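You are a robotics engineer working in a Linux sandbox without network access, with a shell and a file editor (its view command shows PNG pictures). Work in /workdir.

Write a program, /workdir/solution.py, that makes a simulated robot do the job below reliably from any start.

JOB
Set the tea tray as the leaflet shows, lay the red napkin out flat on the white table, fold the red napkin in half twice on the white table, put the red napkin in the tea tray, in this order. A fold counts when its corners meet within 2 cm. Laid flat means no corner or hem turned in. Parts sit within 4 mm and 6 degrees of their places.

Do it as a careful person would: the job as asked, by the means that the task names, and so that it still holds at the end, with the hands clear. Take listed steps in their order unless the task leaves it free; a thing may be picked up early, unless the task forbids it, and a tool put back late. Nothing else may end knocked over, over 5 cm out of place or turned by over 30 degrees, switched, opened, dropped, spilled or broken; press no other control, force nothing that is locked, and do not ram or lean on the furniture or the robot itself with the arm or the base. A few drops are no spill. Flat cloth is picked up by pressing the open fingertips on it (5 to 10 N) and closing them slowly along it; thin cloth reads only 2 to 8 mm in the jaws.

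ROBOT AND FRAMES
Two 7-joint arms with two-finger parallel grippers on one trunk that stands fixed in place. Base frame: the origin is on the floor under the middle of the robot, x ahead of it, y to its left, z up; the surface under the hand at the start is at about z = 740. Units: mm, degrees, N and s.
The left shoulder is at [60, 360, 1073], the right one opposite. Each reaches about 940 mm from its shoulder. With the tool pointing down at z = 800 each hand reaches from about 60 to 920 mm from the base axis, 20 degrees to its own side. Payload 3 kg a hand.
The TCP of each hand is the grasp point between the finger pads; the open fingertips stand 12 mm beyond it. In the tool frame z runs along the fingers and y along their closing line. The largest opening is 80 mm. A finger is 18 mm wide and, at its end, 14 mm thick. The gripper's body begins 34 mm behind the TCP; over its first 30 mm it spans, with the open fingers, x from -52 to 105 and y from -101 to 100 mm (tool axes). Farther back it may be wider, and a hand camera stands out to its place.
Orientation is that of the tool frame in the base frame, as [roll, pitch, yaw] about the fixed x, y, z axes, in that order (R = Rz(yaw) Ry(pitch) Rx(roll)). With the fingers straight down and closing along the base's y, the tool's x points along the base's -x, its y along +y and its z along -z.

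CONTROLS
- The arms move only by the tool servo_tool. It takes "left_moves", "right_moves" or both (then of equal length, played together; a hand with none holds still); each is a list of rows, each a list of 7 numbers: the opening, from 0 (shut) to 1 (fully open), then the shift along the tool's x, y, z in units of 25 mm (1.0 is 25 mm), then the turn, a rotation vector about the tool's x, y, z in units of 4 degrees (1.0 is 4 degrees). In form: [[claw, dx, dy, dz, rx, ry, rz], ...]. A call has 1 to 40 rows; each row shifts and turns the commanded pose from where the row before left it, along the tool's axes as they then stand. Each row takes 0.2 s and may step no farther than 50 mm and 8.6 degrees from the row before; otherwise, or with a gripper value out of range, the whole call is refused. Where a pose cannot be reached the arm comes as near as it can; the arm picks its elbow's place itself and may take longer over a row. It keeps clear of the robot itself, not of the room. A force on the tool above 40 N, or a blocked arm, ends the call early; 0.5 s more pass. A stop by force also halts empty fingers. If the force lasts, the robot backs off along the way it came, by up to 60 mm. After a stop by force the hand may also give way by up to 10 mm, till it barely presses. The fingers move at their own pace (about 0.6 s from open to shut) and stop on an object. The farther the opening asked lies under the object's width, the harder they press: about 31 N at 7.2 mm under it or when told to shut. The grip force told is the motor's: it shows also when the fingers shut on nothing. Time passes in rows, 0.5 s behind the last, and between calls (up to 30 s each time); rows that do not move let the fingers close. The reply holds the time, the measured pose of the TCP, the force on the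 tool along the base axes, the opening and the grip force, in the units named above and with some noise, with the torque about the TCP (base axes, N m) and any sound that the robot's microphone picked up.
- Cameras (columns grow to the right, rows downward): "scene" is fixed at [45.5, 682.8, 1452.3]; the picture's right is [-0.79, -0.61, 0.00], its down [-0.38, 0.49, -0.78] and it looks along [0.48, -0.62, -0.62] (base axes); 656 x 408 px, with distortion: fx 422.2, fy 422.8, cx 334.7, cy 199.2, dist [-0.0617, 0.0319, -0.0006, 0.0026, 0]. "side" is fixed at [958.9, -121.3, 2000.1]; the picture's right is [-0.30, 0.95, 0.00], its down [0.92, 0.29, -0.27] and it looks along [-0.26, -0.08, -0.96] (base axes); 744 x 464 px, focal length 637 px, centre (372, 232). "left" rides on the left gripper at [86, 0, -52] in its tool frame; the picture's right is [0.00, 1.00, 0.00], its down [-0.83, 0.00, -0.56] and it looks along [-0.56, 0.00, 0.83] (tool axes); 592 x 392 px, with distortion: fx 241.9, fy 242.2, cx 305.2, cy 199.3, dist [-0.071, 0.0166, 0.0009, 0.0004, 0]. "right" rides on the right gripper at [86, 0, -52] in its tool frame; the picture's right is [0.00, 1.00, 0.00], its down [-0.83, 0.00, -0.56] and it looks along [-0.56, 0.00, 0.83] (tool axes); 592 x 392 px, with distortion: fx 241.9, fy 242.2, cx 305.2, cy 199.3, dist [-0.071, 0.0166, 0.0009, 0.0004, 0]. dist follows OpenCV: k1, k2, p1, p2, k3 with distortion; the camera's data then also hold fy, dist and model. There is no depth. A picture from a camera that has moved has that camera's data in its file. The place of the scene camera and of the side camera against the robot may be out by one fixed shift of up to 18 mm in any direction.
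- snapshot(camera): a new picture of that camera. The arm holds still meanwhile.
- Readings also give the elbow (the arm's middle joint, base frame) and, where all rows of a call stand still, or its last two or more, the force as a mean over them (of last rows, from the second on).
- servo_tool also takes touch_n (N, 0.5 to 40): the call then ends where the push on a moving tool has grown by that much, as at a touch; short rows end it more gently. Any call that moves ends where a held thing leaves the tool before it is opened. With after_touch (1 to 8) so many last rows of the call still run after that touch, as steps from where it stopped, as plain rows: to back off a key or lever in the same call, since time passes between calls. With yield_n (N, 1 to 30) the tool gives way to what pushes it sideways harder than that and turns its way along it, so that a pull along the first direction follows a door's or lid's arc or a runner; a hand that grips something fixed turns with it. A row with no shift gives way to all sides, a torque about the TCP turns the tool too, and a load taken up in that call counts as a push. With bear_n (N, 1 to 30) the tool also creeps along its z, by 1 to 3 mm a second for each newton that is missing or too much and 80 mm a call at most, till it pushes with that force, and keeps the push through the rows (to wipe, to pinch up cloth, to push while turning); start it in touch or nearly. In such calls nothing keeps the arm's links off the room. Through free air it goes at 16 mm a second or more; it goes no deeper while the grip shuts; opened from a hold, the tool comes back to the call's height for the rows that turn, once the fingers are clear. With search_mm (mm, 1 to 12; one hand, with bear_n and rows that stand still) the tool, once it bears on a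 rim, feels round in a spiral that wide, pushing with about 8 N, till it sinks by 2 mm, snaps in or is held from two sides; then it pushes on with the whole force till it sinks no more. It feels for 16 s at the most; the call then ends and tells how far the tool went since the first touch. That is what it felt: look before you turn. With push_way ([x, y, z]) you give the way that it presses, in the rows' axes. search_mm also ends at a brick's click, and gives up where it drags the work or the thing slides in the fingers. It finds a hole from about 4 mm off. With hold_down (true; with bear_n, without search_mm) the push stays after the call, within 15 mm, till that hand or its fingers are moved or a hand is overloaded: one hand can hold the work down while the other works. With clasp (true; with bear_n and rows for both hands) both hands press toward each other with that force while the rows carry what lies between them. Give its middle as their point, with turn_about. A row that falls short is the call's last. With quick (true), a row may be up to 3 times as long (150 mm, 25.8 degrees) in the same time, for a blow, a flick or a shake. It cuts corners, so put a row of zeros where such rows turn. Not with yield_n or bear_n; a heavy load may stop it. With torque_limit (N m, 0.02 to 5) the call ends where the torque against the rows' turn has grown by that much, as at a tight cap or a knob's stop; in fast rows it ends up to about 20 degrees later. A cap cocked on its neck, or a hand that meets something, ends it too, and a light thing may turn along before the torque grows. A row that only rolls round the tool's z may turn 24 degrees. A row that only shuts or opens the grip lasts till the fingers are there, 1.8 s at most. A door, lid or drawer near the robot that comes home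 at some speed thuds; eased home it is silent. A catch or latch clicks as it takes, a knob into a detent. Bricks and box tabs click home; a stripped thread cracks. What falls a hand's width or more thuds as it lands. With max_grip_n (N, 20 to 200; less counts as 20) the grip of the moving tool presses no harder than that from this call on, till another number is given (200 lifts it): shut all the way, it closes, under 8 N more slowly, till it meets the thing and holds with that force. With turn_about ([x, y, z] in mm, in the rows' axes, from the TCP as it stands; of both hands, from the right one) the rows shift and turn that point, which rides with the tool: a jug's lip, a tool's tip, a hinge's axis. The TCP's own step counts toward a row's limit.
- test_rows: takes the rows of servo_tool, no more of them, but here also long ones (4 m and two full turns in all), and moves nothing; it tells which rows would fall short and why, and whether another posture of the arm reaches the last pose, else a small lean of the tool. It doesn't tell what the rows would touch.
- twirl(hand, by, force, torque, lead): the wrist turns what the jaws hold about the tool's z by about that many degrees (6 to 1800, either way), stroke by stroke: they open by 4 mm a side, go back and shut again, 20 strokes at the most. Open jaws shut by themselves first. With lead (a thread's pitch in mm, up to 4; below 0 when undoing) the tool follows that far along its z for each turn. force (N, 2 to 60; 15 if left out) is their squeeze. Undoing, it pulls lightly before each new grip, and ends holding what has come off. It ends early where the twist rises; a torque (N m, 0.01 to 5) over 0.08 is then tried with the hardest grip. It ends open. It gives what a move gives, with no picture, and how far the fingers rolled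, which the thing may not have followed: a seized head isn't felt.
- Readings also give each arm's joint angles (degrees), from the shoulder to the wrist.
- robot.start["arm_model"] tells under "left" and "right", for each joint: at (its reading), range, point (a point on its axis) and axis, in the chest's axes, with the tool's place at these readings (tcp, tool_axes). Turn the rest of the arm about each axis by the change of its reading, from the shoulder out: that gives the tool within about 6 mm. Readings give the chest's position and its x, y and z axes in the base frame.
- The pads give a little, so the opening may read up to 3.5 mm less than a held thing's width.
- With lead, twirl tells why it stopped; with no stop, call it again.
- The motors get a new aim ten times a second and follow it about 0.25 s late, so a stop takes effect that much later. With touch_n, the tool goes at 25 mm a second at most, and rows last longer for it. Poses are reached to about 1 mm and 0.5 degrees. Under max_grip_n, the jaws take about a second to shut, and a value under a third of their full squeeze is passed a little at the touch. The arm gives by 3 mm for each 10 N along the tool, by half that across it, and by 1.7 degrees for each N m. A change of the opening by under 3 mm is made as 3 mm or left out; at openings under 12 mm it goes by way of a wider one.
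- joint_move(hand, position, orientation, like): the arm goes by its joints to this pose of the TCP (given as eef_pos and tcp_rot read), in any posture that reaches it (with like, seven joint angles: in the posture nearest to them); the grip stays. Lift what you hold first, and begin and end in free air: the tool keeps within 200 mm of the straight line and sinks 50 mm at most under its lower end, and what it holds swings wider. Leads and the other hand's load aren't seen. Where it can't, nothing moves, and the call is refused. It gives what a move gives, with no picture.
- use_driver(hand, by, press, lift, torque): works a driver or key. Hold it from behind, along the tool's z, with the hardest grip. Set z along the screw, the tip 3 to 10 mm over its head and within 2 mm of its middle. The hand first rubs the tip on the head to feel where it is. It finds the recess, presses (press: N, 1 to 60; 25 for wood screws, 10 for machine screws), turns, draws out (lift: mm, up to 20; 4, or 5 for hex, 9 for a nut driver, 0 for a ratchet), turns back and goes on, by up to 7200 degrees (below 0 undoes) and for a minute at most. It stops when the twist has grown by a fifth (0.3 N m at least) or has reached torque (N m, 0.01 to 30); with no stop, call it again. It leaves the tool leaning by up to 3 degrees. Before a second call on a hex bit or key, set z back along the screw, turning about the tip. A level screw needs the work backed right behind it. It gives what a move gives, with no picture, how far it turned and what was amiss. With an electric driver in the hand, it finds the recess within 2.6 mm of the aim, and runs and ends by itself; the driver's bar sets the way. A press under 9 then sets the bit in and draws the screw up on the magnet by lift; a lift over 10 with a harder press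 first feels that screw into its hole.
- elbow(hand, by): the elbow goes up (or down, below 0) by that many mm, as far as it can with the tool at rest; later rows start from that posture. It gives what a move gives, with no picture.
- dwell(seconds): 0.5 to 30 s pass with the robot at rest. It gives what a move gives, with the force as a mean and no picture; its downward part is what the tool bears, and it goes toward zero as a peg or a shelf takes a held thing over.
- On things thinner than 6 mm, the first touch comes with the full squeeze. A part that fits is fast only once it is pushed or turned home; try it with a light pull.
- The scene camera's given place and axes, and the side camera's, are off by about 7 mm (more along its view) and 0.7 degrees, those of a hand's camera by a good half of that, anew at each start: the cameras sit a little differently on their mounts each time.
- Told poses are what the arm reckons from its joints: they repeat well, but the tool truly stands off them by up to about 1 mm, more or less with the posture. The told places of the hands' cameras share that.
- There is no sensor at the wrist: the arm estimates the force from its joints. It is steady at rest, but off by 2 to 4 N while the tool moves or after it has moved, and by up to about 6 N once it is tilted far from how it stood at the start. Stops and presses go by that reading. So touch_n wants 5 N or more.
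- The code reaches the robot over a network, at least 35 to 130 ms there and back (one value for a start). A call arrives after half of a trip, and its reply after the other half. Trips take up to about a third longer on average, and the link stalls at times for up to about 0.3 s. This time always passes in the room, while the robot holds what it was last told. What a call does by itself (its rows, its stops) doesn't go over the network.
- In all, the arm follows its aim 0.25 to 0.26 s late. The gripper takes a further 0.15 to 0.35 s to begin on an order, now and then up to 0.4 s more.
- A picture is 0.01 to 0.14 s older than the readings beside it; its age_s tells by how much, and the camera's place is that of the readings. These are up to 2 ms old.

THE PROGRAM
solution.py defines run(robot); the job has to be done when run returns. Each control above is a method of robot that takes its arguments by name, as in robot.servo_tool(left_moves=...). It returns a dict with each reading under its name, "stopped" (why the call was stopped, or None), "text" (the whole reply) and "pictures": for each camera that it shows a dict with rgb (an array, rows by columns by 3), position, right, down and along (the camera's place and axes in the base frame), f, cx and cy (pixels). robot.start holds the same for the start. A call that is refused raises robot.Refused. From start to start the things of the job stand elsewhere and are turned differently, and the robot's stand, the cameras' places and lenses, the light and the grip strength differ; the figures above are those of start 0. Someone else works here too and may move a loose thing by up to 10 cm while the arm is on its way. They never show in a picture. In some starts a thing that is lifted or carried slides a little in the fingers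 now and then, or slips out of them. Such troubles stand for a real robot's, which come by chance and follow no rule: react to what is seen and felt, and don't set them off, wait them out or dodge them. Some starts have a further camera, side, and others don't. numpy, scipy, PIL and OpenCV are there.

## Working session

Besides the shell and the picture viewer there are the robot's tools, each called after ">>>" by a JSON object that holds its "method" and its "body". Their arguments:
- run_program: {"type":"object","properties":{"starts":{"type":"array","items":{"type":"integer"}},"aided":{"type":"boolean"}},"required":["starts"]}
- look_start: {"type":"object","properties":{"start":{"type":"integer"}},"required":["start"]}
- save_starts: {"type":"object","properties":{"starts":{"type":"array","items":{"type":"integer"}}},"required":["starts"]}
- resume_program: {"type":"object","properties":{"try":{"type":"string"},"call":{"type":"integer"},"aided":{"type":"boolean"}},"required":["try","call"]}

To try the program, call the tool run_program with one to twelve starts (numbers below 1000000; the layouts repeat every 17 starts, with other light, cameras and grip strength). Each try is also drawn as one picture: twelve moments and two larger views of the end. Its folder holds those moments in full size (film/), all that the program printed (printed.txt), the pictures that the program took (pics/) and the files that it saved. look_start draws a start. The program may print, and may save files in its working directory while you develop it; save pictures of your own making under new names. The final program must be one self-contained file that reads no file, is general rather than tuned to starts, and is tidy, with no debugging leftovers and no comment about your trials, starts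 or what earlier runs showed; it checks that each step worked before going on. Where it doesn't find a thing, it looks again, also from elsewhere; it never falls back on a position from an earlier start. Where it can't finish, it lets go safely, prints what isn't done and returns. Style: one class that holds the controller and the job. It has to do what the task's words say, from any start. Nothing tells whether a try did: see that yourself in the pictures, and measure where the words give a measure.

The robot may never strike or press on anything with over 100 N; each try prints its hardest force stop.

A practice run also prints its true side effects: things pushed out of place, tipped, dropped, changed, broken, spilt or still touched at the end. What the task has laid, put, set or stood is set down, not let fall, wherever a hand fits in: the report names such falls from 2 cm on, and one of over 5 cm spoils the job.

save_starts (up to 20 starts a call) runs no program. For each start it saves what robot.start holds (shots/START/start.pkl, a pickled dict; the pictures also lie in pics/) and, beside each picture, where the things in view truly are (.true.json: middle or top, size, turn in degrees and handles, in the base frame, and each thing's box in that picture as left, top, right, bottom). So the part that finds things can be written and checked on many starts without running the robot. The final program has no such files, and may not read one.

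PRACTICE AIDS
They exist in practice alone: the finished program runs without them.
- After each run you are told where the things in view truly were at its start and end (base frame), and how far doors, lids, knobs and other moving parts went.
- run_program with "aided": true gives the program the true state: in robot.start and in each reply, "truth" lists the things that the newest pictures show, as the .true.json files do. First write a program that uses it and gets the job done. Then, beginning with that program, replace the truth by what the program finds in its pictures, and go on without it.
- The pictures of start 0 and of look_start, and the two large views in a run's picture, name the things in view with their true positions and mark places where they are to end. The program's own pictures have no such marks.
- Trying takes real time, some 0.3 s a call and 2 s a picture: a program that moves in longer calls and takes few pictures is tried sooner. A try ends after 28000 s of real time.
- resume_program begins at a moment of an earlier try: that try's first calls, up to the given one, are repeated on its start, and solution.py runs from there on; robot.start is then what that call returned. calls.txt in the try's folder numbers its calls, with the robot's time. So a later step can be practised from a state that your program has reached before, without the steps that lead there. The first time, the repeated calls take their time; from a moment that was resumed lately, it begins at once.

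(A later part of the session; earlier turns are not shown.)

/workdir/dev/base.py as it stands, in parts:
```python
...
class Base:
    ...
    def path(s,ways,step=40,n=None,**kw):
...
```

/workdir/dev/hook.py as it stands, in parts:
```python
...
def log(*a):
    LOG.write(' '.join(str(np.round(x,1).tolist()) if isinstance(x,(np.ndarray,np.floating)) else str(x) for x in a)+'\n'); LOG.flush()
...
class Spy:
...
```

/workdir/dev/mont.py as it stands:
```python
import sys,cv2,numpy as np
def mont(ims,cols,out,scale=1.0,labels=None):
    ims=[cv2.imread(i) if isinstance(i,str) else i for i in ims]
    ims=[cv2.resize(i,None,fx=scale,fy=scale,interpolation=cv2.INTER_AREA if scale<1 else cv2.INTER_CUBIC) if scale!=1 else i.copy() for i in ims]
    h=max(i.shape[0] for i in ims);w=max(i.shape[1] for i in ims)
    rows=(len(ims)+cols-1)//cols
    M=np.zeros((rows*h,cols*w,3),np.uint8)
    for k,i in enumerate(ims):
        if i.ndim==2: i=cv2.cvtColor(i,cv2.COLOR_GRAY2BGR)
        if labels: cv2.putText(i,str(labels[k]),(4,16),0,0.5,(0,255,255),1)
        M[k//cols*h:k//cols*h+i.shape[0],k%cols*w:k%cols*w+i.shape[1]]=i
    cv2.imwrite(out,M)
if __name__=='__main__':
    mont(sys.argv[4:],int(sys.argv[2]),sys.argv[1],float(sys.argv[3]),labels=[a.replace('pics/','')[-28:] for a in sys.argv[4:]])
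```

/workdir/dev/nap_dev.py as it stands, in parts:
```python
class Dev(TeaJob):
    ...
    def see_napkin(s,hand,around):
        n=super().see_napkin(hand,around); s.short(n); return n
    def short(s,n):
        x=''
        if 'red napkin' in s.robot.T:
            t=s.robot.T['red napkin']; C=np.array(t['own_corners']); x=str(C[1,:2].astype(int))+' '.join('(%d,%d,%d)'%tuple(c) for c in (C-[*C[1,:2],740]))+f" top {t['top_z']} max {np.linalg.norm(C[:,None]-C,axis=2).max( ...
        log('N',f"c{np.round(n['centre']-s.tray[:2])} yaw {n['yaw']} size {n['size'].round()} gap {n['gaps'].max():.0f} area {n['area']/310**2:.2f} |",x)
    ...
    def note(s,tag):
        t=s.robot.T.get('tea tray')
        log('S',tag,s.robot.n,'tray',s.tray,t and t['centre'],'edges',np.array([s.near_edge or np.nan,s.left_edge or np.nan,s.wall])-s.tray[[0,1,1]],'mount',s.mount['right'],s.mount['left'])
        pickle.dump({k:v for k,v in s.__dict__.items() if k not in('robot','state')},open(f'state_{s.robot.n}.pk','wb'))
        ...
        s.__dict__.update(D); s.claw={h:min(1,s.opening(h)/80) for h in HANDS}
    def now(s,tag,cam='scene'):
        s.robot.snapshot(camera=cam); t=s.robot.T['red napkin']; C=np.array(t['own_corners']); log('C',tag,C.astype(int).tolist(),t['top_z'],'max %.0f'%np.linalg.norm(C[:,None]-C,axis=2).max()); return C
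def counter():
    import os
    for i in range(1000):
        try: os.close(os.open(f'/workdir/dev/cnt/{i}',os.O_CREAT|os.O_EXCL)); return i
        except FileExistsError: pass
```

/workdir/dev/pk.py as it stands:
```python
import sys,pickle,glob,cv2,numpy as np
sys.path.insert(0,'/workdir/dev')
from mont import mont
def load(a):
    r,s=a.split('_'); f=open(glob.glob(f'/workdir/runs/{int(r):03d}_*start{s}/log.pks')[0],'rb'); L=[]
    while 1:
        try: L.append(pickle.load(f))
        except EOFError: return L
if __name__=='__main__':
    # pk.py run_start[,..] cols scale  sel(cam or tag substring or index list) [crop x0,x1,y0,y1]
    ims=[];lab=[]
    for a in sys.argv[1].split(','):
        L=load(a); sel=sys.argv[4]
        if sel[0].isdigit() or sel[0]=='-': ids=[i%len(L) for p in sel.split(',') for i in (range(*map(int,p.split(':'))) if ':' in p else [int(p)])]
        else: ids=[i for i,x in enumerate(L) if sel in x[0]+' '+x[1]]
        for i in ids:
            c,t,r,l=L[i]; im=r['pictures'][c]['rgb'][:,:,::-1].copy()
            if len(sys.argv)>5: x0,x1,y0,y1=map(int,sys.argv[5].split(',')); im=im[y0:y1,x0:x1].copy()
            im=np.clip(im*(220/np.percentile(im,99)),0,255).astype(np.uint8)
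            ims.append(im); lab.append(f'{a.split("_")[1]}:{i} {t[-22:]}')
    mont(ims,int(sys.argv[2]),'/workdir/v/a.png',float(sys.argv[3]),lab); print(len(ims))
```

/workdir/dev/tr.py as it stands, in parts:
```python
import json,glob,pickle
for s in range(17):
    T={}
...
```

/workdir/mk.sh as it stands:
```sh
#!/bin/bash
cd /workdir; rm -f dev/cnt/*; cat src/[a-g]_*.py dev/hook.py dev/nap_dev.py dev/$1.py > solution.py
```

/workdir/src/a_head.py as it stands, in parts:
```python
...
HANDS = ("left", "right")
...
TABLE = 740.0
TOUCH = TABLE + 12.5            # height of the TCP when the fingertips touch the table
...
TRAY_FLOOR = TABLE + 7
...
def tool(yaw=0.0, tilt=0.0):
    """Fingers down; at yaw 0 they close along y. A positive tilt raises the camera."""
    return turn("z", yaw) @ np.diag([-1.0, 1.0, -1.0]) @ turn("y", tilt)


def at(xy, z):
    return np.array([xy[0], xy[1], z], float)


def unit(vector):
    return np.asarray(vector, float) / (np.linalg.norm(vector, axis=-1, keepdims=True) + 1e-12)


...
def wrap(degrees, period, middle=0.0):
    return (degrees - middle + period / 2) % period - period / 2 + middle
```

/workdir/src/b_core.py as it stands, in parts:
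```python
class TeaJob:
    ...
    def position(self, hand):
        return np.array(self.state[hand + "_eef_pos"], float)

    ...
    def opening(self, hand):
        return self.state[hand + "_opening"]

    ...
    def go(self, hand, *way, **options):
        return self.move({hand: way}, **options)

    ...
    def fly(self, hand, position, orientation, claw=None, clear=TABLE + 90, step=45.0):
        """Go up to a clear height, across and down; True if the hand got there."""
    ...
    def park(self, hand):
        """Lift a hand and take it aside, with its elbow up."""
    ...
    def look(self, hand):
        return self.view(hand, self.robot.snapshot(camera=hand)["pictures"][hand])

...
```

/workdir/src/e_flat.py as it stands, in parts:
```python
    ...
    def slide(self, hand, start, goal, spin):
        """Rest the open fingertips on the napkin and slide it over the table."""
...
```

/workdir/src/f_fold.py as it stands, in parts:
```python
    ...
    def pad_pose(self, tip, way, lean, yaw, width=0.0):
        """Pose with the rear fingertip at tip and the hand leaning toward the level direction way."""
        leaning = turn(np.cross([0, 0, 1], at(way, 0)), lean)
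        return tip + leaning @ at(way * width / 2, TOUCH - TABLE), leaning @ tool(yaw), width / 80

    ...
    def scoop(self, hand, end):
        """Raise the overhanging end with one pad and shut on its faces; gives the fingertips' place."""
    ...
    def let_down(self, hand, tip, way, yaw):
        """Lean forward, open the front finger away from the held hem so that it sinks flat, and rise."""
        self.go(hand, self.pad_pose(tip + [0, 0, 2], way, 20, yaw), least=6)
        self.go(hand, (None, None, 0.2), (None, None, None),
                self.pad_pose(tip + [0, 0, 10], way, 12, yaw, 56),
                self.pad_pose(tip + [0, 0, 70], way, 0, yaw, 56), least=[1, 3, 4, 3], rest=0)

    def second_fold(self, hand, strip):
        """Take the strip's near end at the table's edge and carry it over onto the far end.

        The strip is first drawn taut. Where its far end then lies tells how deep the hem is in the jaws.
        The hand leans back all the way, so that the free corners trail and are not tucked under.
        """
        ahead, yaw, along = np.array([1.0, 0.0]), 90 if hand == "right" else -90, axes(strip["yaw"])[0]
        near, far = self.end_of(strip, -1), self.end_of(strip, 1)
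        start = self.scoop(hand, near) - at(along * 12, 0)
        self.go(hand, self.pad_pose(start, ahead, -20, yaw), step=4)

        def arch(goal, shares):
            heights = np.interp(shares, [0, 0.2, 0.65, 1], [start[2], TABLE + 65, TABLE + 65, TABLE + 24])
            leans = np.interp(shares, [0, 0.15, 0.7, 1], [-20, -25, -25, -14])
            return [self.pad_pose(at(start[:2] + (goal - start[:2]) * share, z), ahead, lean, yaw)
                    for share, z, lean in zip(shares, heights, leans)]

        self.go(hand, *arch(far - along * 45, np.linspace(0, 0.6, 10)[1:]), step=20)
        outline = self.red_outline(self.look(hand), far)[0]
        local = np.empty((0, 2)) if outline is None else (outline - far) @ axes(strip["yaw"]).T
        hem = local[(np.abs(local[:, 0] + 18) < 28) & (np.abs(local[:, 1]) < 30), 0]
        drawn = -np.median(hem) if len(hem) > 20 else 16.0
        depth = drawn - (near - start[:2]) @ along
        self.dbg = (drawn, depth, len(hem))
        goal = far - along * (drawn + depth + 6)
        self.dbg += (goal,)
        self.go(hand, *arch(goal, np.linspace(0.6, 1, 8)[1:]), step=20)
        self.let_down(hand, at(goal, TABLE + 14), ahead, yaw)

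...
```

View /workdir/v/a.png

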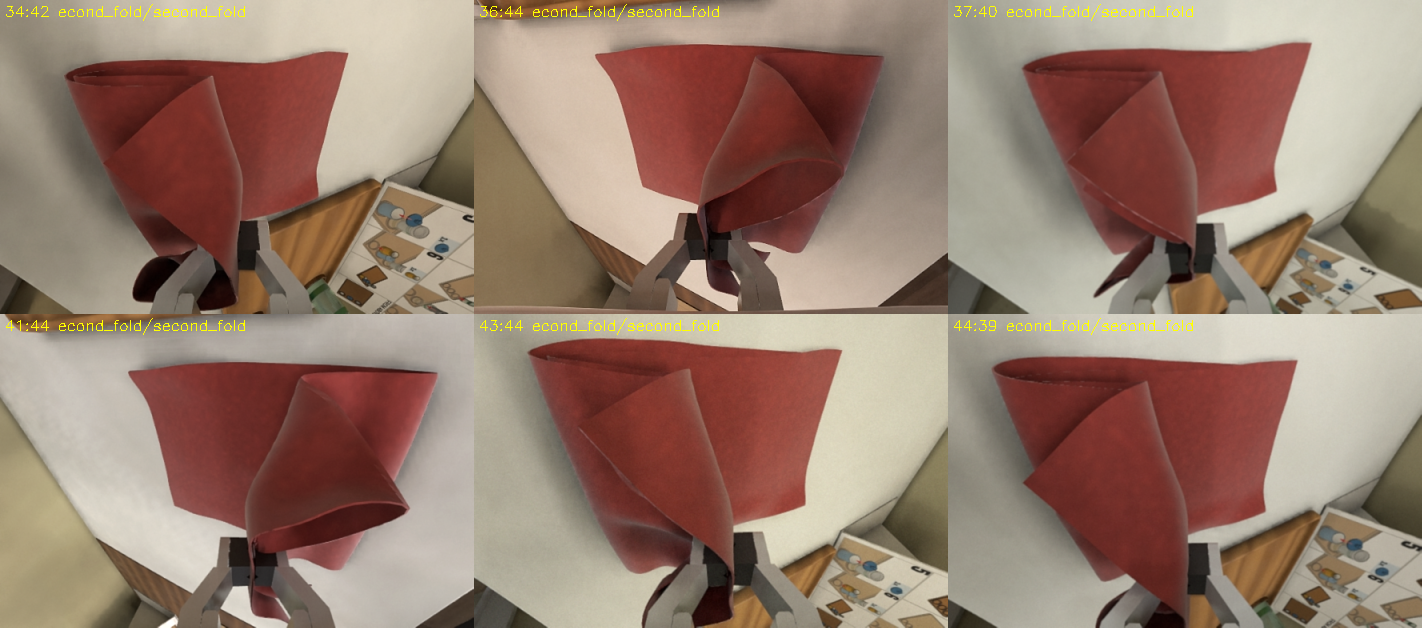

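```bash
cd /workdir; cat > dev/after.py <<'E'
# after.py run starts tagprefix offset : top-down rectified crop of the napkin, n pictures after the tagged one
import sys,numpy as np,cv2
sys.path.insert(0,'/workdir/dev')
from pk import load
from mont import mont
ims=[];lab=[]
for st in sys.argv[2].split(','):
    L=load(f'{sys.argv[1]}_{st}' if '_' not in st else st)
    if sys.argv[3]=='end': i=max(i for i,x in enumerate(L) if 'see_napkin' in x[1])
    else: i=[i for i,x in enumerate(L) if x[1].startswith(sys.argv[3])][-1]+int(sys.argv[4])
    c,t,r,l=L[i]; p=r['pictures'][c]; T=[t for t in r['truth'] if t['name']=='red napkin'][0]
    R=int(sys.argv[5]) if len(sys.argv)>5 else 120; g=R/160
    X,Y=np.meshgrid(T['centre'][0]+np.arange(R,-R,-g),T['centre'][1]+np.arange(R,-R,-g),indexing='ij')
    A=np.array([p[k] for k in('right','down','along')])
    def proj(P):
        q=(P-p['position'])@A.T; x,y=q[...,0]/q[...,2],q[...,1]/q[...,2]; r2=x*x+y*y; k=1+p['dist'][0]*r2+p['dist'][1]*r2*r2
        return np.stack([x*k*p['f']+p['cx'],y*k*p['fy']+p['cy']],-1).astype(np.float32)
    im=cv2.remap(p['rgb'][:,:,::-1],proj(np.stack([X,Y,X*0+745],-1)),None,cv2.INTER_CUBIC).astype(float)
    im=np.clip(im*(330/np.percentile(im,99)),0,255).astype(np.uint8).copy()
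    for k,q in enumerate(T['own_corners']): cv2.circle(im,(int((T['centre'][1]+R-q[1])/g),int((T['centre'][0]+R-q[0])/g)),2,[(255,0,0),(0,200,0),(0,255,255),(0,0,0)][k],-1)
    ims.append(im); lab.append(st)
mont(ims,5,'/workdir/v/a.png',1,lab)
E
python3 dev/after.py 50 34,35,37,44,36,38,39,41,42,43 second_fold 1
```

```text
(no output)
```

View /workdir/v/a.png

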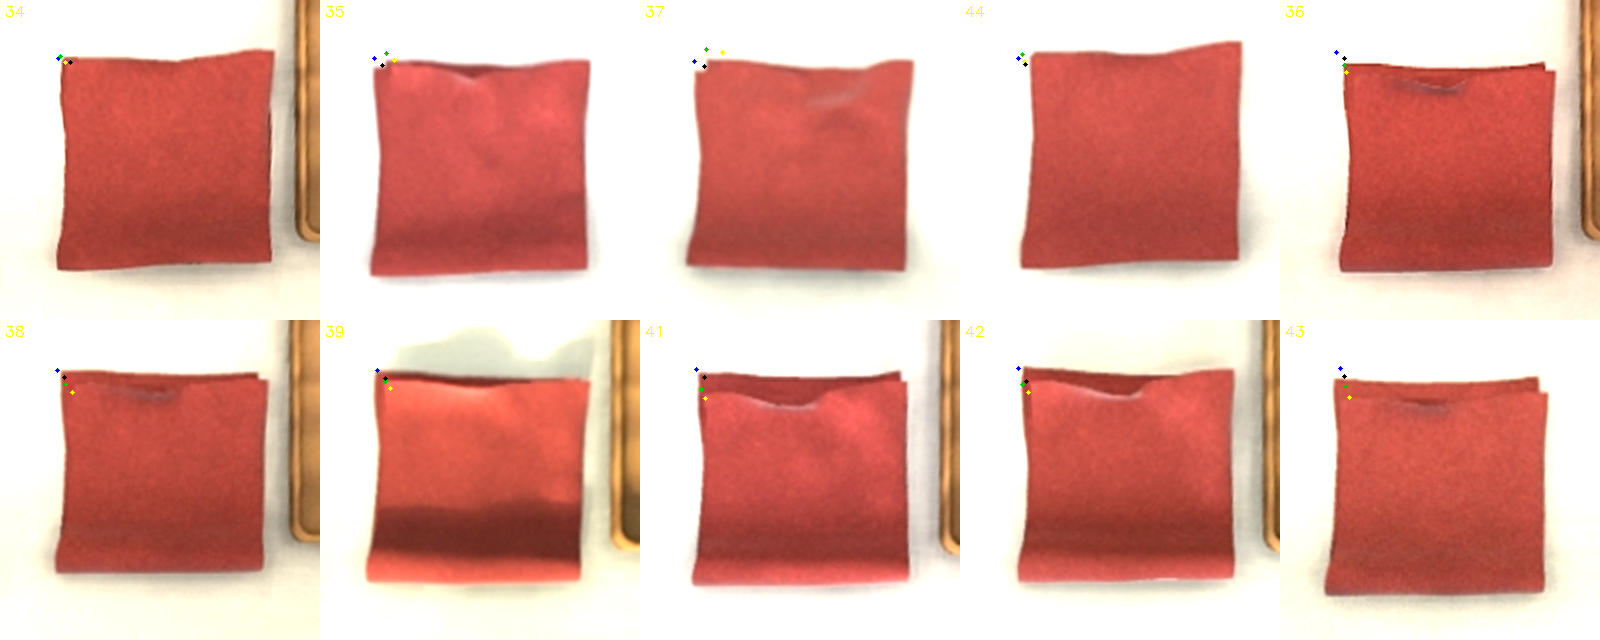

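```bash
cd /workdir; grep -H "^S edge [lr]" runs/050_start*/log.txt | cut -c1-52 | tr '\n' ';'; echo; grep -H "^S edge [0-9]" runs/050_start*/log.txt | cut -c10-38| tr '\n' ';'; echo;  grep -H "^S flat" runs/050_start*/log.txt | cut -c10-38| tr '\n' ';'
python3 - <<'E'
p='/workdir/dev/nap_dev.py'; s=open(p).read()
s=s.replace('''    def now(''','''    def auto(s,run,tag):
        import glob
        s.robot.snapshot(camera='scene'); here=np.array([s.position(h) for h in HANDS]); best=None
        t=np.array(s.robot.T["white table_top"]["top"][:2])-[50,93]; clock=s.robot.start['clock']
        for d in glob.glob(f'/workdir/runs/{run:03d}_*'):
            for l in open(d+'/log.txt'):
                if l.startswith('S '+tag):
                    k=int(l.split(' tray')[0].split()[-1]); D=pickle.load(open(f'{d}/state_{k}.pk','rb'))
                    e=np.linalg.norm(D['tray'][:2]-t)+abs(json.load(open(d+'/fx.json'))-s.robot.start.get('fx',s.fx()))*100
                    if best is None or e<best[0]: best=(e,D,d)
        s.__dict__.update(best[1]); s.claw={h:min(1,s.opening(h)/80) for h in HANDS}; log('S restored',best[2][-8:],best[0])
    def fx(s): return s.robot.pics[0][2]['pictures']['scene']['f']
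    def now(''')
s=s.replace("abs(json.load(open(d+'/fx.json'))-s.robot.start.get('fx',s.fx()))*100","abs(json.load(open(glob.glob(d+'/pics/*scene.json')[0]))['f']-s.fx())*100")
s='import json\n'+s
open(p,'w').write(s)
E
ls runs/050_start37 runs/050_start37/pics | head -30; cat start0/pics/000_scene.json | head -c 600
```

```text
runs/050_start34/log.txt:S edge left 174 tray [725.1;runs/050_start35/log.txt:S edge left 160 tray [724.8;runs/050_start36/log.txt:S edge right 180 tray [673.;runs/050_start37/log.txt:S edge left 162 tray [725.4;runs/050_start38/log.txt:S edge right 182 tray [574.;runs/050_start39/log.txt:S edge right 168 tray [674.;runs/050_start40/log.txt:S edge right 164 tray [625.;runs/050_start41/log.txt:S edge right 188 tray [524.;runs/050_start42/log.txt:S edge right 178 tray [624.;runs/050_start43/log.txt:S edge left 174 tray [725.0;runs/050_start44/log.txt:S edge left 158 tray [674.7;runs/050_start45/log.txt:S edge left 177 tray [675.2;
start34/log.txt:S edge 200 tr;start35/log.txt:S edge 192 tr;start36/log.txt:S edge 204 tr;start37/log.txt:S edge 188 tr;start38/log.txt:S edge 206 tr;start39/log.txt:S edge 192 tr;start40/log.txt:S edge 188 tr;start41/log.txt:S edge 212 tr;start42/log.txt:S edge 202 tr;start43/log.txt:S edge 200 tr;start44/log.txt:S edge 184 tr;start45/log.txt:S edge 203 tr;
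start34/log.txt:S flat 148 tr;start35/log.txt:S flat 134 tr;start36/log.txt:S flat 152 tr;start37/log.txt:S flat 136 tr;start38/log.txt:S flat 154 tr;start39/log.txt:S flat 140 tr;start40/log.txt:S flat 136 tr;start41/log.txt:S flat 160 tr;start42/log.txt:S flat 150 tr;start43/log.txt:S flat 148 tr;start44/log.txt:S flat 132 tr;start45/log.txt:S flat 151 tr;runs/050_start37:
calls.txt
film
film.png
log.pks
log.txt
pics
printed.txt
solution.py
state_136.pk
state_148.pk
state_16.pk
state_162.pk
state_174.pk
state_188.pk
state_78.pk
state_86.pk

runs/050_start37/pics:
000_left.json
000_left.png
000_right.json
000_right.png
000_scene.json
000_scene.png
000_side.json
000_side.png
005_right.json
005_right.png
007_right.json
{"position": [45.5, 682.8, 1452.3], "right": [-0.7903, -0.6127, 0.0], "down": [-0.3827, 0.4936, -0.781], "along": [0.4785, -0.6172, -0.6246], "f": 422.2, "cx": 334.7, "cy": 199.2, "fy": 422.8, "dist": [-0.0617, 0.0319, -0.0006, 0.0026, 0], "model": "radial", "age_s": 0.119}
```

```bash
cd /workdir; cat > dev/e26.py <<'E'
class X(Dev):
    def rel(s,hand,tip):
        s.robot.snapshot(camera=hand); C=np.array(s.robot.T['red napkin']['own_corners']); return ' '.join('(%d,%d,%d)'%(c[0]-tip[0],c[1]-tip[1],c[2]-740) for c in C)
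    def let_down(s, hand, tip, way, yaw):
        log('T arrive',s.rel(hand,tip))
        s.go(hand, s.pad_pose(tip + [0, 0, 2], way, 20, yaw), least=6); log('T lean',s.rel(hand,tip))
        s.go(hand, (None, None, 0.2), (None, None, None), least=[1,3], rest=0); log('T open',s.rel(hand,tip))
        s.go(hand, s.pad_pose(tip + [0, 0, 10], way, 12, yaw, 56), least=4, rest=0); log('T wide',s.rel(hand,tip))
        s.go(hand, s.pad_pose(tip + [0, 0, 70], way, 0, yaw, 56), least=3, rest=0); log('T up',s.rel(hand,tip))
def run(robot):
    s=X(Spy(robot)); s.auto(50,'edge ' ); k=counter()
    hand='left' if s.position('left')[1]<500 else 'right'; y=s.position(hand)[1]
    strip=s.see_napkin(hand,np.array([s.near_edge+140,y]))
    s.second_fold(hand,strip); s.see_napkin(hand,strip['centre']+[70,0])
E
./mk.sh e26
```

```text
(no output)
```

>>> {"method": "resume_program", "body": {"try": "050_start37", "call": 162, "aided": true}}

```text
start 37: the program ran to its end; ended at 351 s after 22 calls; force stops 0; side effects: none; picture: runs/051_start37/film.png
truly, at the start (base frame, mm): tea glass middle [481.0, -27.0, 784.0], turned -146.0 degrees; tea infuser middle [570.0, -508.0, 776.0], turned 27.0 degrees; sugar pot middle [539.0, -332.0, 768.0], turned 103.0 degrees; sugar pot lid middle [539.0, -120.0, 756.0], turned -78.0 degrees; milk jug middle [511.0, -244.0, 774.0], turned 112.0 degrees; red napkin middle [669.0, 195.0, 744.0], its own corners [[701.0, 156.0, 741.0], [819.0, 341.0, 741.0], [630.0, 172.0, 741.0], [514.0, 59.0, 741.0]], 71% lying open; white table top [775.0, -167.0, 740.0], turned 90.0 degrees; tea tray top [725.0, -212.0, 747.0], turned -90.0 degrees; tea tray middle [725.0, -260.0, 750.0], turned -90.0 degrees; pizza box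 lid flap middle [658.0, 490.0, 741.0], turned to 0.0 degrees (shut 90.0, open 0.0)
truly, at the end (base frame, mm): tea glass middle [813.0, -388.0, 791.0], turned -146.0 degrees; tea infuser middle [813.0, -389.0, 811.0], turned 30.0 degrees; sugar pot middle [724.0, -388.0, 775.0], turned 44.0 degrees; sugar pot lid middle [724.0, -388.0, 811.0], turned -16.0 degrees; milk jug middle [639.0, -389.0, 781.0], turned 112.0 degrees; red napkin middle [643.0, 111.0, 744.0], its own corners [[727.0, 187.0, 742.0], [713.0, 184.0, 743.0], [707.0, 181.0, 756.0], [723.0, 180.0, 741.0]], 26% lying open; white table top [775.0, -167.0, 740.0], turned 90.0 degrees; tea tray top [725.0, -212.0, 747.0], turned -90.0 degrees
truly, parts that move: pizza box lid flap turns from 90 (shut) to 0 (open) degrees: 0 at the start, 0 to 0 on the way, 0 at the end; pizza box right lid wing turns from 90 (shut) to 0 (open) degrees: 0 at the start, 0 to 0 on the way, 0 at the end; pizza box lid turns from 90 (shut) to 0 (open) degrees: 0 at the start, 0 to 0 on the way, 0 at the end; pizza box back wall turns from 90 (shut) to 0 (open) degrees: -0 at the start, -0 to -0 on the way, -0 at the end; pizza box left lid wing turns from 90 (shut) to 0 (open) degrees: 0 at the start, 0 to 0 on the way, 0 at the end; pizza box left back ear turns from 90 (shut) to 0 (open) degrees: 0 at the start, 0 to 0 on the way, 0 at the end
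```

>>> {"method": "resume_program", "body": {"try": "050_start43", "call": 174, "aided": true}}

```text
start 43: the program ran to its end; ended at 373 s after 22 calls; force stops 0; side effects: none; picture: runs/052_start43/film.png
truly, at the start (base frame, mm): tea glass middle [511.0, -114.0, 784.0], turned -93.0 degrees; tea infuser middle [504.0, -400.0, 776.0], turned 177.0 degrees; sugar pot middle [654.0, -578.0, 768.0], turned -51.0 degrees; sugar pot lid middle [539.0, -194.0, 756.0], turned 80.0 degrees; milk jug middle [540.0, -300.0, 774.0], turned 167.0 degrees; red napkin middle [666.0, 147.0, 744.0], its own corners [[705.0, 116.0, 741.0], [780.0, 322.0, 741.0], [633.0, 117.0, 741.0], [545.0, -21.0, 741.0]], 70% lying open; white table top [775.0, -217.0, 740.0], turned 90.0 degrees; tea tray top [725.0, -262.0, 747.0], turned -90.0 degrees; tea tray middle [725.0, -310.0, 750.0], turned -90.0 degrees; pizza box lid flap middle [658.0, 440.0, 741.0], turned to 0.0 degrees (shut 90.0, open 0.0)
truly, at the end (base frame, mm): tea glass middle [812.0, -439.0, 791.0], turned -92.0 degrees; tea infuser middle [813.0, -439.0, 811.0], turned 178.0 degrees; sugar pot middle [725.0, -439.0, 775.0], turned -51.0 degrees; sugar pot lid middle [724.0, -440.0, 811.0], turned 141.0 degrees; milk jug middle [638.0, -439.0, 781.0], turned 167.0 degrees; red napkin middle [644.0, 112.0, 744.0], its own corners [[726.0, 188.0, 742.0], [715.0, 181.0, 743.0], [706.0, 177.0, 760.0], [721.0, 185.0, 741.0]], 27% lying open; white table top [775.0, -217.0, 740.0], turned 90.0 degrees; tea tray top [725.0, -262.0, 747.0], turned -90.0 degrees
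truly, parts that move: pizza box lid flap turns from 90 (shut) to 0 (open) degrees: 0 at the start, 0 to 0 on the way, 0 at the end; pizza box right back ear turns from 90 (shut) to 0 (open) degrees: 0 at the start, 0 to 0 on the way, 0 at the end; pizza box right lid wing turns from 90 (shut) to 0 (open) degrees: 0 at the start, 0 to 0 on the way, 0 at the end; pizza box right side turns from 90 (shut) to 0 (open) degrees: 0 at the start, 0 to 0 on the way, 0 at the end; pizza box back wall turns from 90 (shut) to 0 (open) degrees: -0 at the start, -0 to -0 on the way, -0 at the end; pizza box lid turns from 90 (shut) to 0 (open) degrees: 0 at the start, 0 to 0 on the way, 0 at the end; pizza box left lid wing turns from 90 (shut) to 0 (open) degrees: 0 at the start, 0 to 0 on the way, 0 at the end
```

```bash
cd /workdir; grep -hE "^(S|T|F2) " runs/05[12]_*/log.txt; python3 dev/pk.py 51_37,52_43 5 0.8 let_down 110,500,60,392
```

```text
S restored _start37 1.0
T arrive (50,76,2) (-1,74,48) (-35,50,9) (46,69,1)
T lean (50,76,2) (31,69,24) (-32,56,22) (46,69,1)
T open (50,76,2) (35,69,13) (-22,65,23) (46,69,1)
T wide (50,76,2) (36,73,3) (30,70,16) (46,69,1)
T up (50,76,2) (36,73,3) (30,70,16) (46,69,1)
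F2 drawn 22.5 depth 36.9 n 39 goal [676.3, 111.0] ends [431.2, 111.0] [741.7, 111.0]
S restored _start43 0.9
T arrive (49,79,2) (-14,73,49) (-36,53,16) (44,76,1)
T lean (49,79,2) (31,69,28) (-28,59,28) (44,76,1)
T open (49,79,2) (36,69,17) (-23,63,20) (44,76,1)
T wide (49,79,2) (38,72,3) (29,68,20) (44,76,1)
T up (49,79,2) (38,72,3) (29,68,20) (44,76,1)
F2 drawn 22.5 depth 37.6 n 39 goal [676.4, 108.0] ends [430.5, 109.6] [742.5, 108.0]
10
```

View /workdir/v/a.png

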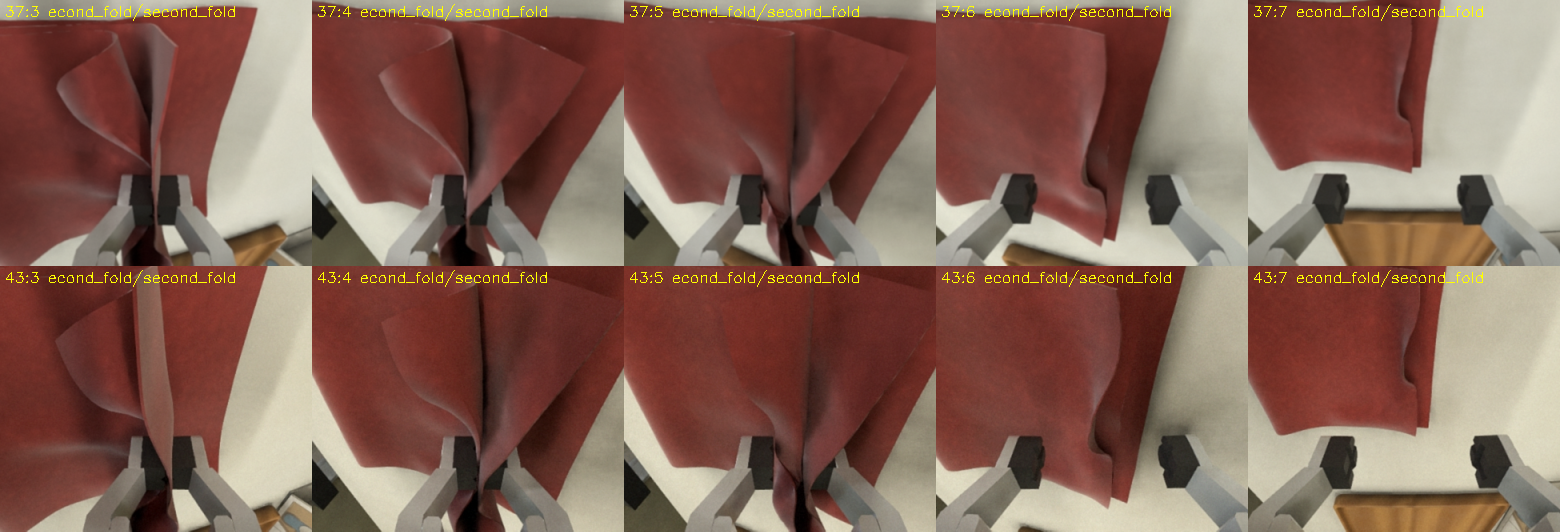

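```bash
cd /workdir; python3 - <<'E'
p='src/f_fold.py'; s=open(p).read()
s=s.replace('''        self.go(hand, (None, None, 0.2), (None, None, None),
                self.pad_pose(tip + [0, 0, 10], way, 12, yaw, 56),
                self.pad_pose(tip + [0, 0, 70], way, 0, yaw, 56), least=[1, 3, 4, 3], rest=0)
''','''        self.go(hand, (None, None, 0.2), rest=4)
        self.go(hand, self.pad_pose(tip + [0, 0, 10], way, 12, yaw, 56), least=6, rest=4)
        self.go(hand, self.pad_pose(tip + [0, 0, 70], way, 0, yaw, 56), least=3, rest=0)
''')
s=s.replace("goal = far - along * (drawn + depth + 6)","goal = far - along * (drawn + 31)")
open(p,'w').write(s)
E
cat > dev/e27.py <<'E'
class X(Dev):
    def tip_over_edge(self, napkin, hand, y, over):
        spot = np.array([self.near_edge + 125, y + 25])
        self.slide(hand, napkin["centre"], spot, 135 - napkin["yaw"])
        for attempt in range(4):
            napkin = self.see_napkin(hand, spot)
            tip = napkin["outline"][napkin["outline"][:, 0].argmin()]; yaw=wrap(napkin["yaw"]-45,90)
            goal = np.array([self.near_edge - over + (napkin["centre"] - tip)[0], y+10])
            if np.all(np.abs(napkin["centre"] - goal) < [4, 15]) and abs(yaw) < 4:
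                return napkin, tip
            self.slide(hand, napkin["centre"], goal, -yaw)
            spot = goal
        raise RuntimeError("the napkin does not slide to the table's edge")
    def carry2(self, tip):
        back, way, hang = np.array([-1.0, 0.0]), unit([-1.0, 1.0]), 195.0
        start = self.scoop("right", tip); self.now('scooped','right'); log('T open',self.opening('right'),start)
        goal = at(self.tray[:2] + [0, 55] + way*(113-35), TRAY_FLOOR + 14); w=at(way,0)
        self.go("right", self.pad_pose(start + [30, 0, 70], back, 10, 90),
                self.pad_pose(at(start + [90, 0, 0], TABLE + hang + 55), back, 0, 90),
                self.pad_pose(goal - w*(hang+15)+ [0, 0, hang + 30], way, 0, 45), step=15)
        self.now('hang')
        P=[self.pad_pose(goal - w*b*hang + [0, 0, up * hang], way, lean, 45) for b, up, lean in ((1.0, 0.9, 0), (0.75, 0.65, 4),(0.45, 0.37, 8), (0.2, 0.13, 10), (0, 0, 12))]
        self.go("right", *P[:3], step=12); self.now('half'); self.go("right", *P[3:], step=12); self.now('down')
        self.let_down("right", goal, way, 45)
def run(robot):
    s=X(Spy(robot)); s.auto(50,'fold2' ); k=counter()
    hand='left' if s.position('left')[1]<500 else 'right'; y=s.position(hand)[1]
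    n=s.see_napkin(hand,s.position(hand)[:2]+[25,0]); y=n['centre'][1]
    n,tip=s.tip_over_edge(n,hand,y,28); s.park('left'); s.note('tip'); s.carry2(tip); s.see_napkin('right',s.tray[:2]+[-20,48])
E
./mk.sh e27
```

```text
(no output)
```

>>> {"method": "resume_program", "body": {"try": "050_start44", "call": 170, "aided": true}}

```text
start 44: the program ran to its end; ended at 423 s after 35 calls; force stops 0; side effects: none; picture: runs/053_start44/film.png
truly, at the start (base frame, mm): tea glass middle [419.0, 82.0, 784.0], turned -104.0 degrees; tea infuser middle [539.0, -453.0, 776.0], turned 56.0 degrees; sugar pot middle [481.0, -341.0, 768.0], turned 2.0 degrees; sugar pot lid middle [477.0, -37.0, 756.0], turned 53.0 degrees; milk jug middle [488.0, -256.0, 774.0], turned -174.0 degrees; red napkin middle [611.0, 226.0, 744.0], its own corners [[643.0, 189.0, 741.0], [757.0, 375.0, 741.0], [572.0, 202.0, 741.0], [460.0, 85.0, 741.0]], 72% lying open; white table top [725.0, -117.0, 740.0], turned 90.0 degrees; tea tray top [675.0, -162.0, 747.0], turned -90.0 degrees; tea tray middle [675.0, -210.0, 750.0], turned -90.0 degrees
truly, at the end (base frame, mm): tea glass middle [761.0, -339.0, 791.0], turned -104.0 degrees; tea infuser middle [762.0, -339.0, 811.0], turned 56.0 degrees; sugar pot middle [675.0, -339.0, 775.0], turned -43.0 degrees; sugar pot lid middle [675.0, -339.0, 811.0], turned 54.0 degrees; milk jug middle [588.0, -339.0, 781.0], turned -175.0 degrees; red napkin middle [669.0, -149.0, 750.0], its own corners [[595.0, -74.0, 749.0], [598.0, -73.0, 749.0], [601.0, -84.0, 768.0], [598.0, -78.0, 748.0]], 27% lying open; white table top [725.0, -117.0, 740.0], turned 90.0 degrees; tea tray top [675.0, -162.0, 747.0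], turned -90.0 degrees; tea tray middle [675.0, -210.0, 750.0], turned -90.0 degrees; pizza box right lid wing middle [490.0, 659.0, 741.0], turned to 0.0 degrees (shut 90.0, open 0.0); pizza box lid middle [608.0, 663.0, 741.0], turned to 0.0 degrees (shut 90.0, open 0.0); pizza box lid flap middle [608.0, 540.0, 741.0], turned to 0.0 degrees (shut 90.0, open 0.0); leaflet middle [944.0, -243.0, 873.0], turned -89.0 degrees; pizza box back wall middle [608.0, 790.0, 741.0], turned to -0.0 degrees (shut 90.0, open 0.0)
truly, parts that move: pizza box right lid wing turns from 90 (shut) to 0 (open) degrees: 0 at the start, 0 to 0 on the way, 0 at the end; pizza box lid turns from 90 (shut) to 0 (open) degrees: 0 at the start, 0 to 0 on the way, 0 at the end; pizza box lid flap turns from 90 (shut) to 0 (open) degrees: 0 at the start, 0 to 0 on the way, 0 at the end; pizza box back wall turns from 90 (shut) to 0 (open) degrees: -0 at the start, -0 to -0 on the way, -0 at the end; pizza box left lid wing turns from 90 (shut) to 0 (open) degrees: 0 at the start, 0 to 0 on the way, 0 at the end
```

```bash
cd /workdir; grep -hE "^(S|T|F2|N|C) |TEXT" runs/053_*/log.txt | cut -c1-170; python3 dev/pk.py 53_44 3 0.8 -6:0
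```

```text
S restored _start44 0.3
N c[-73. 321.] yaw -0.5 size [172. 161.] gap 12 area 0.26 | [678 185](-3,3,2) (0,0,2) (-5,-1,6) (-7,-2,1) top 763.0 max 7
N c[-141.  343.] yaw -45.0 size [162. 167.] gap 7 area 0.26 | [421 138](0,-3,2) (0,0,2) (4,-3,6) (6,-2,1) top 763.0 max 6
N c[-189.  332.] yaw 44.0 size [163. 164.] gap 6 area 0.26 | [374 126](0,-3,0) (0,0,0) (3,-2,5) (6,-2,-1) top 762.0 max 7
S tip 17 tray [674.7, -210.0, 0.2] None edges [-273.2, 638.7, -450.5] mount [-4.9, 3.4, -6.1, 0.6, 0.0, 0.6] [3.0, -2.1, 5.5, -0.2, -0.7, 0.3]
C scooped [[398, 121, 782], [397, 124, 787], [397, 121, 786], [401, 123, 773]] 787.0 max 15
T open 2.9 [404.9, 122.8, 764.6]
C hang [[768, -249, 1004], [769, -248, 1008], [767, -250, 1007], [768, -248, 994]] 1008.0 max 14
C half [[680, -159, 852], [681, -158, 856], [679, -160, 855], [681, -159, 842]] 856.0 max 14
C down [[616, -97, 779], [617, -95, 783], [615, -98, 783], [618, -97, 769]] 783.0 max 14
N c[ 1. 58.] yaw 0.0 size [165. 168.] gap 6 area 0.27 | [598 -73](-3,-1,9) (0,0,9) (3,-11,28) (0,-5,8) top 768.0 max 22
6
```

View /workdir/v/a.png

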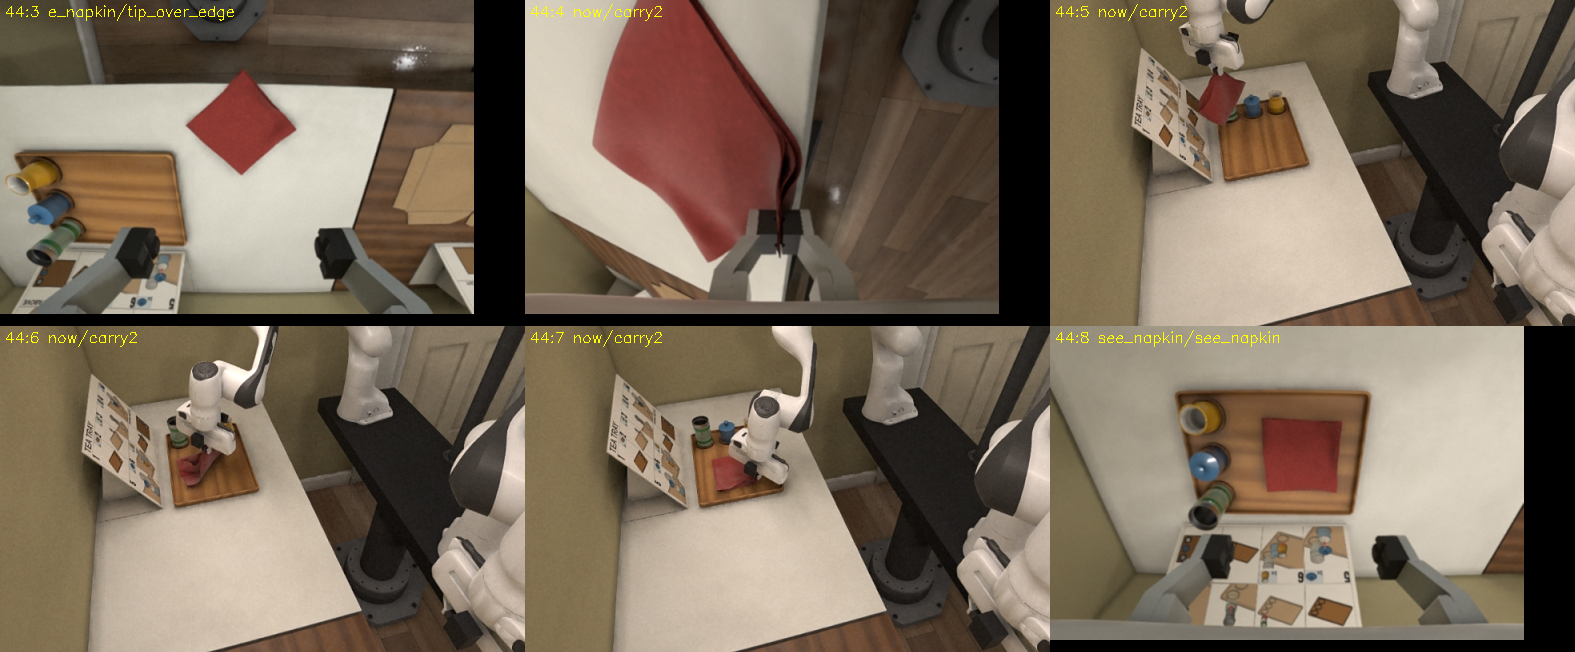

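```bash
cd /workdir; cat > dev/e28.py <<'E'
def run(robot):
    s=Dev(Spy(robot)); s.auto(53,'tip' ); k=counter()
    n=s.see_napkin('right',s.tray[:2]+[-20,48]); c=n['corners'][1]; out=unit(c-n['centre']); z=TOUCH+7
    def side(): s.fly('right',at(c+out*-20+[-30,0],TABLE+90),tool(0,10),1.0); s.look('right'); s.short(n)
    side()
    s.fly('right',at(c-out*12,z+45),tool(45),0.0); s.go('right',(at(c-out*12,z+4),None,None),step=10,rest=3); s.now('pressed','right'); s.go('right',(at(c-out*12,z+45),None,None),step=10); side()
    s.fly('right',at(c-out*70,z+45),tool(45),0.0); s.go('right',(at(c-out*70,z+5),None,None),(at(c+out*0,z+5),None,None),(at(c+out*5,z+45),None,None),step=10); side()
E
./mk.sh e28
```

```text
(no output)
```

>>> {"method": "resume_program", "body": {"try": "053_start44", "call": 35, "aided": true}}

```text
start 44: the program ran to its end; ended at 98 s after 20 calls; force stops 0; side effects: none; picture: runs/054_start44/film.png
truly, at the start (base frame, mm): tea glass middle [419.0, 82.0, 784.0], turned -104.0 degrees; tea infuser middle [539.0, -453.0, 776.0], turned 56.0 degrees; sugar pot middle [481.0, -341.0, 768.0], turned 2.0 degrees; sugar pot lid middle [477.0, -37.0, 756.0], turned 53.0 degrees; milk jug middle [488.0, -256.0, 774.0], turned -174.0 degrees; red napkin middle [611.0, 226.0, 744.0], its own corners [[643.0, 189.0, 741.0], [757.0, 375.0, 741.0], [572.0, 202.0, 741.0], [460.0, 85.0, 741.0]], 72% lying open; white table top [725.0, -117.0, 740.0], turned 90.0 degrees; tea tray top [675.0, -162.0, 747.0], turned -90.0 degrees; tea tray middle [675.0, -210.0, 750.0], turned -90.0 degrees
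truly, at the end (base frame, mm): tea glass middle [761.0, -339.0, 791.0], turned -104.0 degrees; tea infuser middle [649.0, -231.0, 772.0], turned 93.0 degrees; sugar pot middle [481.0, -341.0, 768.0], turned 2.0 degrees; sugar pot lid middle [477.0, -37.0, 756.0], turned 53.0 degrees; milk jug middle [488.0, -256.0, 774.0], turned -174.0 degrees; red napkin middle [606.0, 226.0, 744.0], its own corners [[640.0, 190.0, 741.0], [756.0, 376.0, 741.0], [542.0, 203.0, 741.0], [458.0, 79.0, 741.0]], 72% lying open; white table top [725.0, -117.0, 740.0], turned 90.0 degrees; tea tray top [675.0, -162.0, 747.0], turned -90.0 degrees; pizza box lid flap middle [608.0, 540.0, 741.0], turned to 0.0 degrees (shut 90.0, open 0.0); pizza box right lid wing middle [490.0, 659.0, 741.0], turned to 0.0 degrees (shut 90.0, open 0.0); pizza box lid middle [608.0, 663.0, 741.0], turned to 0.0 degrees (shut 90.0, open 0.0); pizza box back wall middle [608.0, 790.0, 741.0], turned to -0.0 degrees (shut 90.0, open 0.0)
truly, parts that move: pizza box right lid wing turns from 90 (shut) to 0 (open) degrees: 0 at the start, 0 to 0 on the way, 0 at the end; pizza box lid turns from 90 (shut) to 0 (open) degrees: 0 at the start, 0 to 0 on the way, 0 at the end; pizza box lid flap turns from 90 (shut) to 0 (open) degrees: 0 at the start, 0 to 0 on the way, 0 at the end; pizza box back wall turns from 90 (shut) to 0 (open) degrees: -0 at the start, -0 to -0 on the way, -0 at the end
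```

```bash
cd /workdir; tail -2 runs/053_start44/calls.txt | cut -c1-100
```

```text
204 423.0 s servo_tool
205 423.1 s snapshot
```

>>> {"method": "resume_program", "body": {"try": "053_start44", "call": 205, "aided": true}}

```text
start 44: the program ran to its end; ended at 445 s after 15 calls; force stops 0; side effects: none; picture: runs/055_start44/film.png
truly, at the start (base frame, mm): tea glass middle [419.0, 82.0, 784.0], turned -104.0 degrees; tea infuser middle [539.0, -453.0, 776.0], turned 56.0 degrees; sugar pot middle [481.0, -341.0, 768.0], turned 2.0 degrees; sugar pot lid middle [477.0, -37.0, 756.0], turned 53.0 degrees; milk jug middle [488.0, -256.0, 774.0], turned -174.0 degrees; red napkin middle [611.0, 226.0, 744.0], its own corners [[643.0, 189.0, 741.0], [757.0, 375.0, 741.0], [572.0, 202.0, 741.0], [460.0, 85.0, 741.0]], 72% lying open; white table top [725.0, -117.0, 740.0], turned 90.0 degrees; tea tray top [675.0, -162.0, 747.0], turned -90.0 degrees; tea tray middle [675.0, -210.0, 750.0], turned -90.0 degrees
truly, at the end (base frame, mm): tea glass middle [761.0, -339.0, 791.0], turned -104.0 degrees; tea infuser middle [762.0, -339.0, 811.0], turned 56.0 degrees; sugar pot middle [675.0, -339.0, 775.0], turned -43.0 degrees; sugar pot lid middle [675.0, -339.0, 811.0], turned 54.0 degrees; milk jug middle [588.0, -339.0, 781.0], turned -175.0 degrees; red napkin middle [669.0, -149.0, 750.0], its own corners [[595.0, -74.0, 749.0], [597.0, -73.0, 749.0], [597.0, -80.0, 751.0], [598.0, -79.0, 748.0]], 27% lying open; white table top [725.0, -117.0, 740.0], turned 90.0 degrees; tea tray top [675.0, -162.0, 747.0], turned -90.0 degrees; tea tray middle [675.0, -210.0, 750.0], turned -90.0 degrees; pizza box right lid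 wing middle [490.0, 659.0, 741.0], turned to 0.0 degrees (shut 90.0, open 0.0); leaflet middle [944.0, -243.0, 873.0], turned -89.0 degrees; pizza box lid middle [608.0, 663.0, 741.0], turned to 0.0 degrees (shut 90.0, open 0.0); pizza box lid flap middle [608.0, 540.0, 741.0], turned to 0.0 degrees (shut 90.0, open 0.0); pizza box back wall middle [608.0, 790.0, 741.0], turned to -0.0 degrees (shut 90.0, open 0.0)
truly, parts that move: pizza box lid flap turns from 90 (shut) to 0 (open) degrees: 0 at the start, 0 to 0 on the way, 0 at the end; pizza box right lid wing turns from 90 (shut) to 0 (open) degrees: 0 at the start, 0 to 0 on the way, 0 at the end; pizza box lid turns from 90 (shut) to 0 (open) degrees: 0 at the start, 0 to 0 on the way, 0 at the end; pizza box back wall turns from 90 (shut) to 0 (open) degrees: -0 at the start, -0 to -0 on the way, -0 at the end
```

```bash
cd /workdir; grep -hE "^(T|F2|N|C) |TEXT" runs/055_*/log.txt | cut -c1-170; python3 dev/pk.py 55_44 4 0.65 2:6
```

```text
N c[ 1. 58.] yaw 0.0 size [165. 168.] gap 6 area 0.27 | [598 -73](-3,-1,9) (0,0,9) (3,-11,28) (0,-5,8) top 768.0 max 22
N c[ 1. 58.] yaw 0.0 size [165. 168.] gap 6 area 0.27 | [598 -73](-3,-1,9) (0,0,9) (3,-11,28) (0,-5,8) top 768.0 max 22
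C pressed [[595, -75, 748], [598, -73, 749], [598, -80, 750], [598, -79, 747]] 760.0 max 7
N c[ 1. 58.] yaw 0.0 size [165. 168.] gap 6 area 0.27 | [597 -73](-2,-2,9) (0,0,9) (1,-7,11) (1,-6,8) top 760.0 max 7
N c[ 1. 58.] yaw 0.0 size [165. 168.] gap 6 area 0.27 | [597 -73](-2,-1,9) (0,0,9) (0,-7,11) (1,-6,8) top 760.0 max 7
4
```

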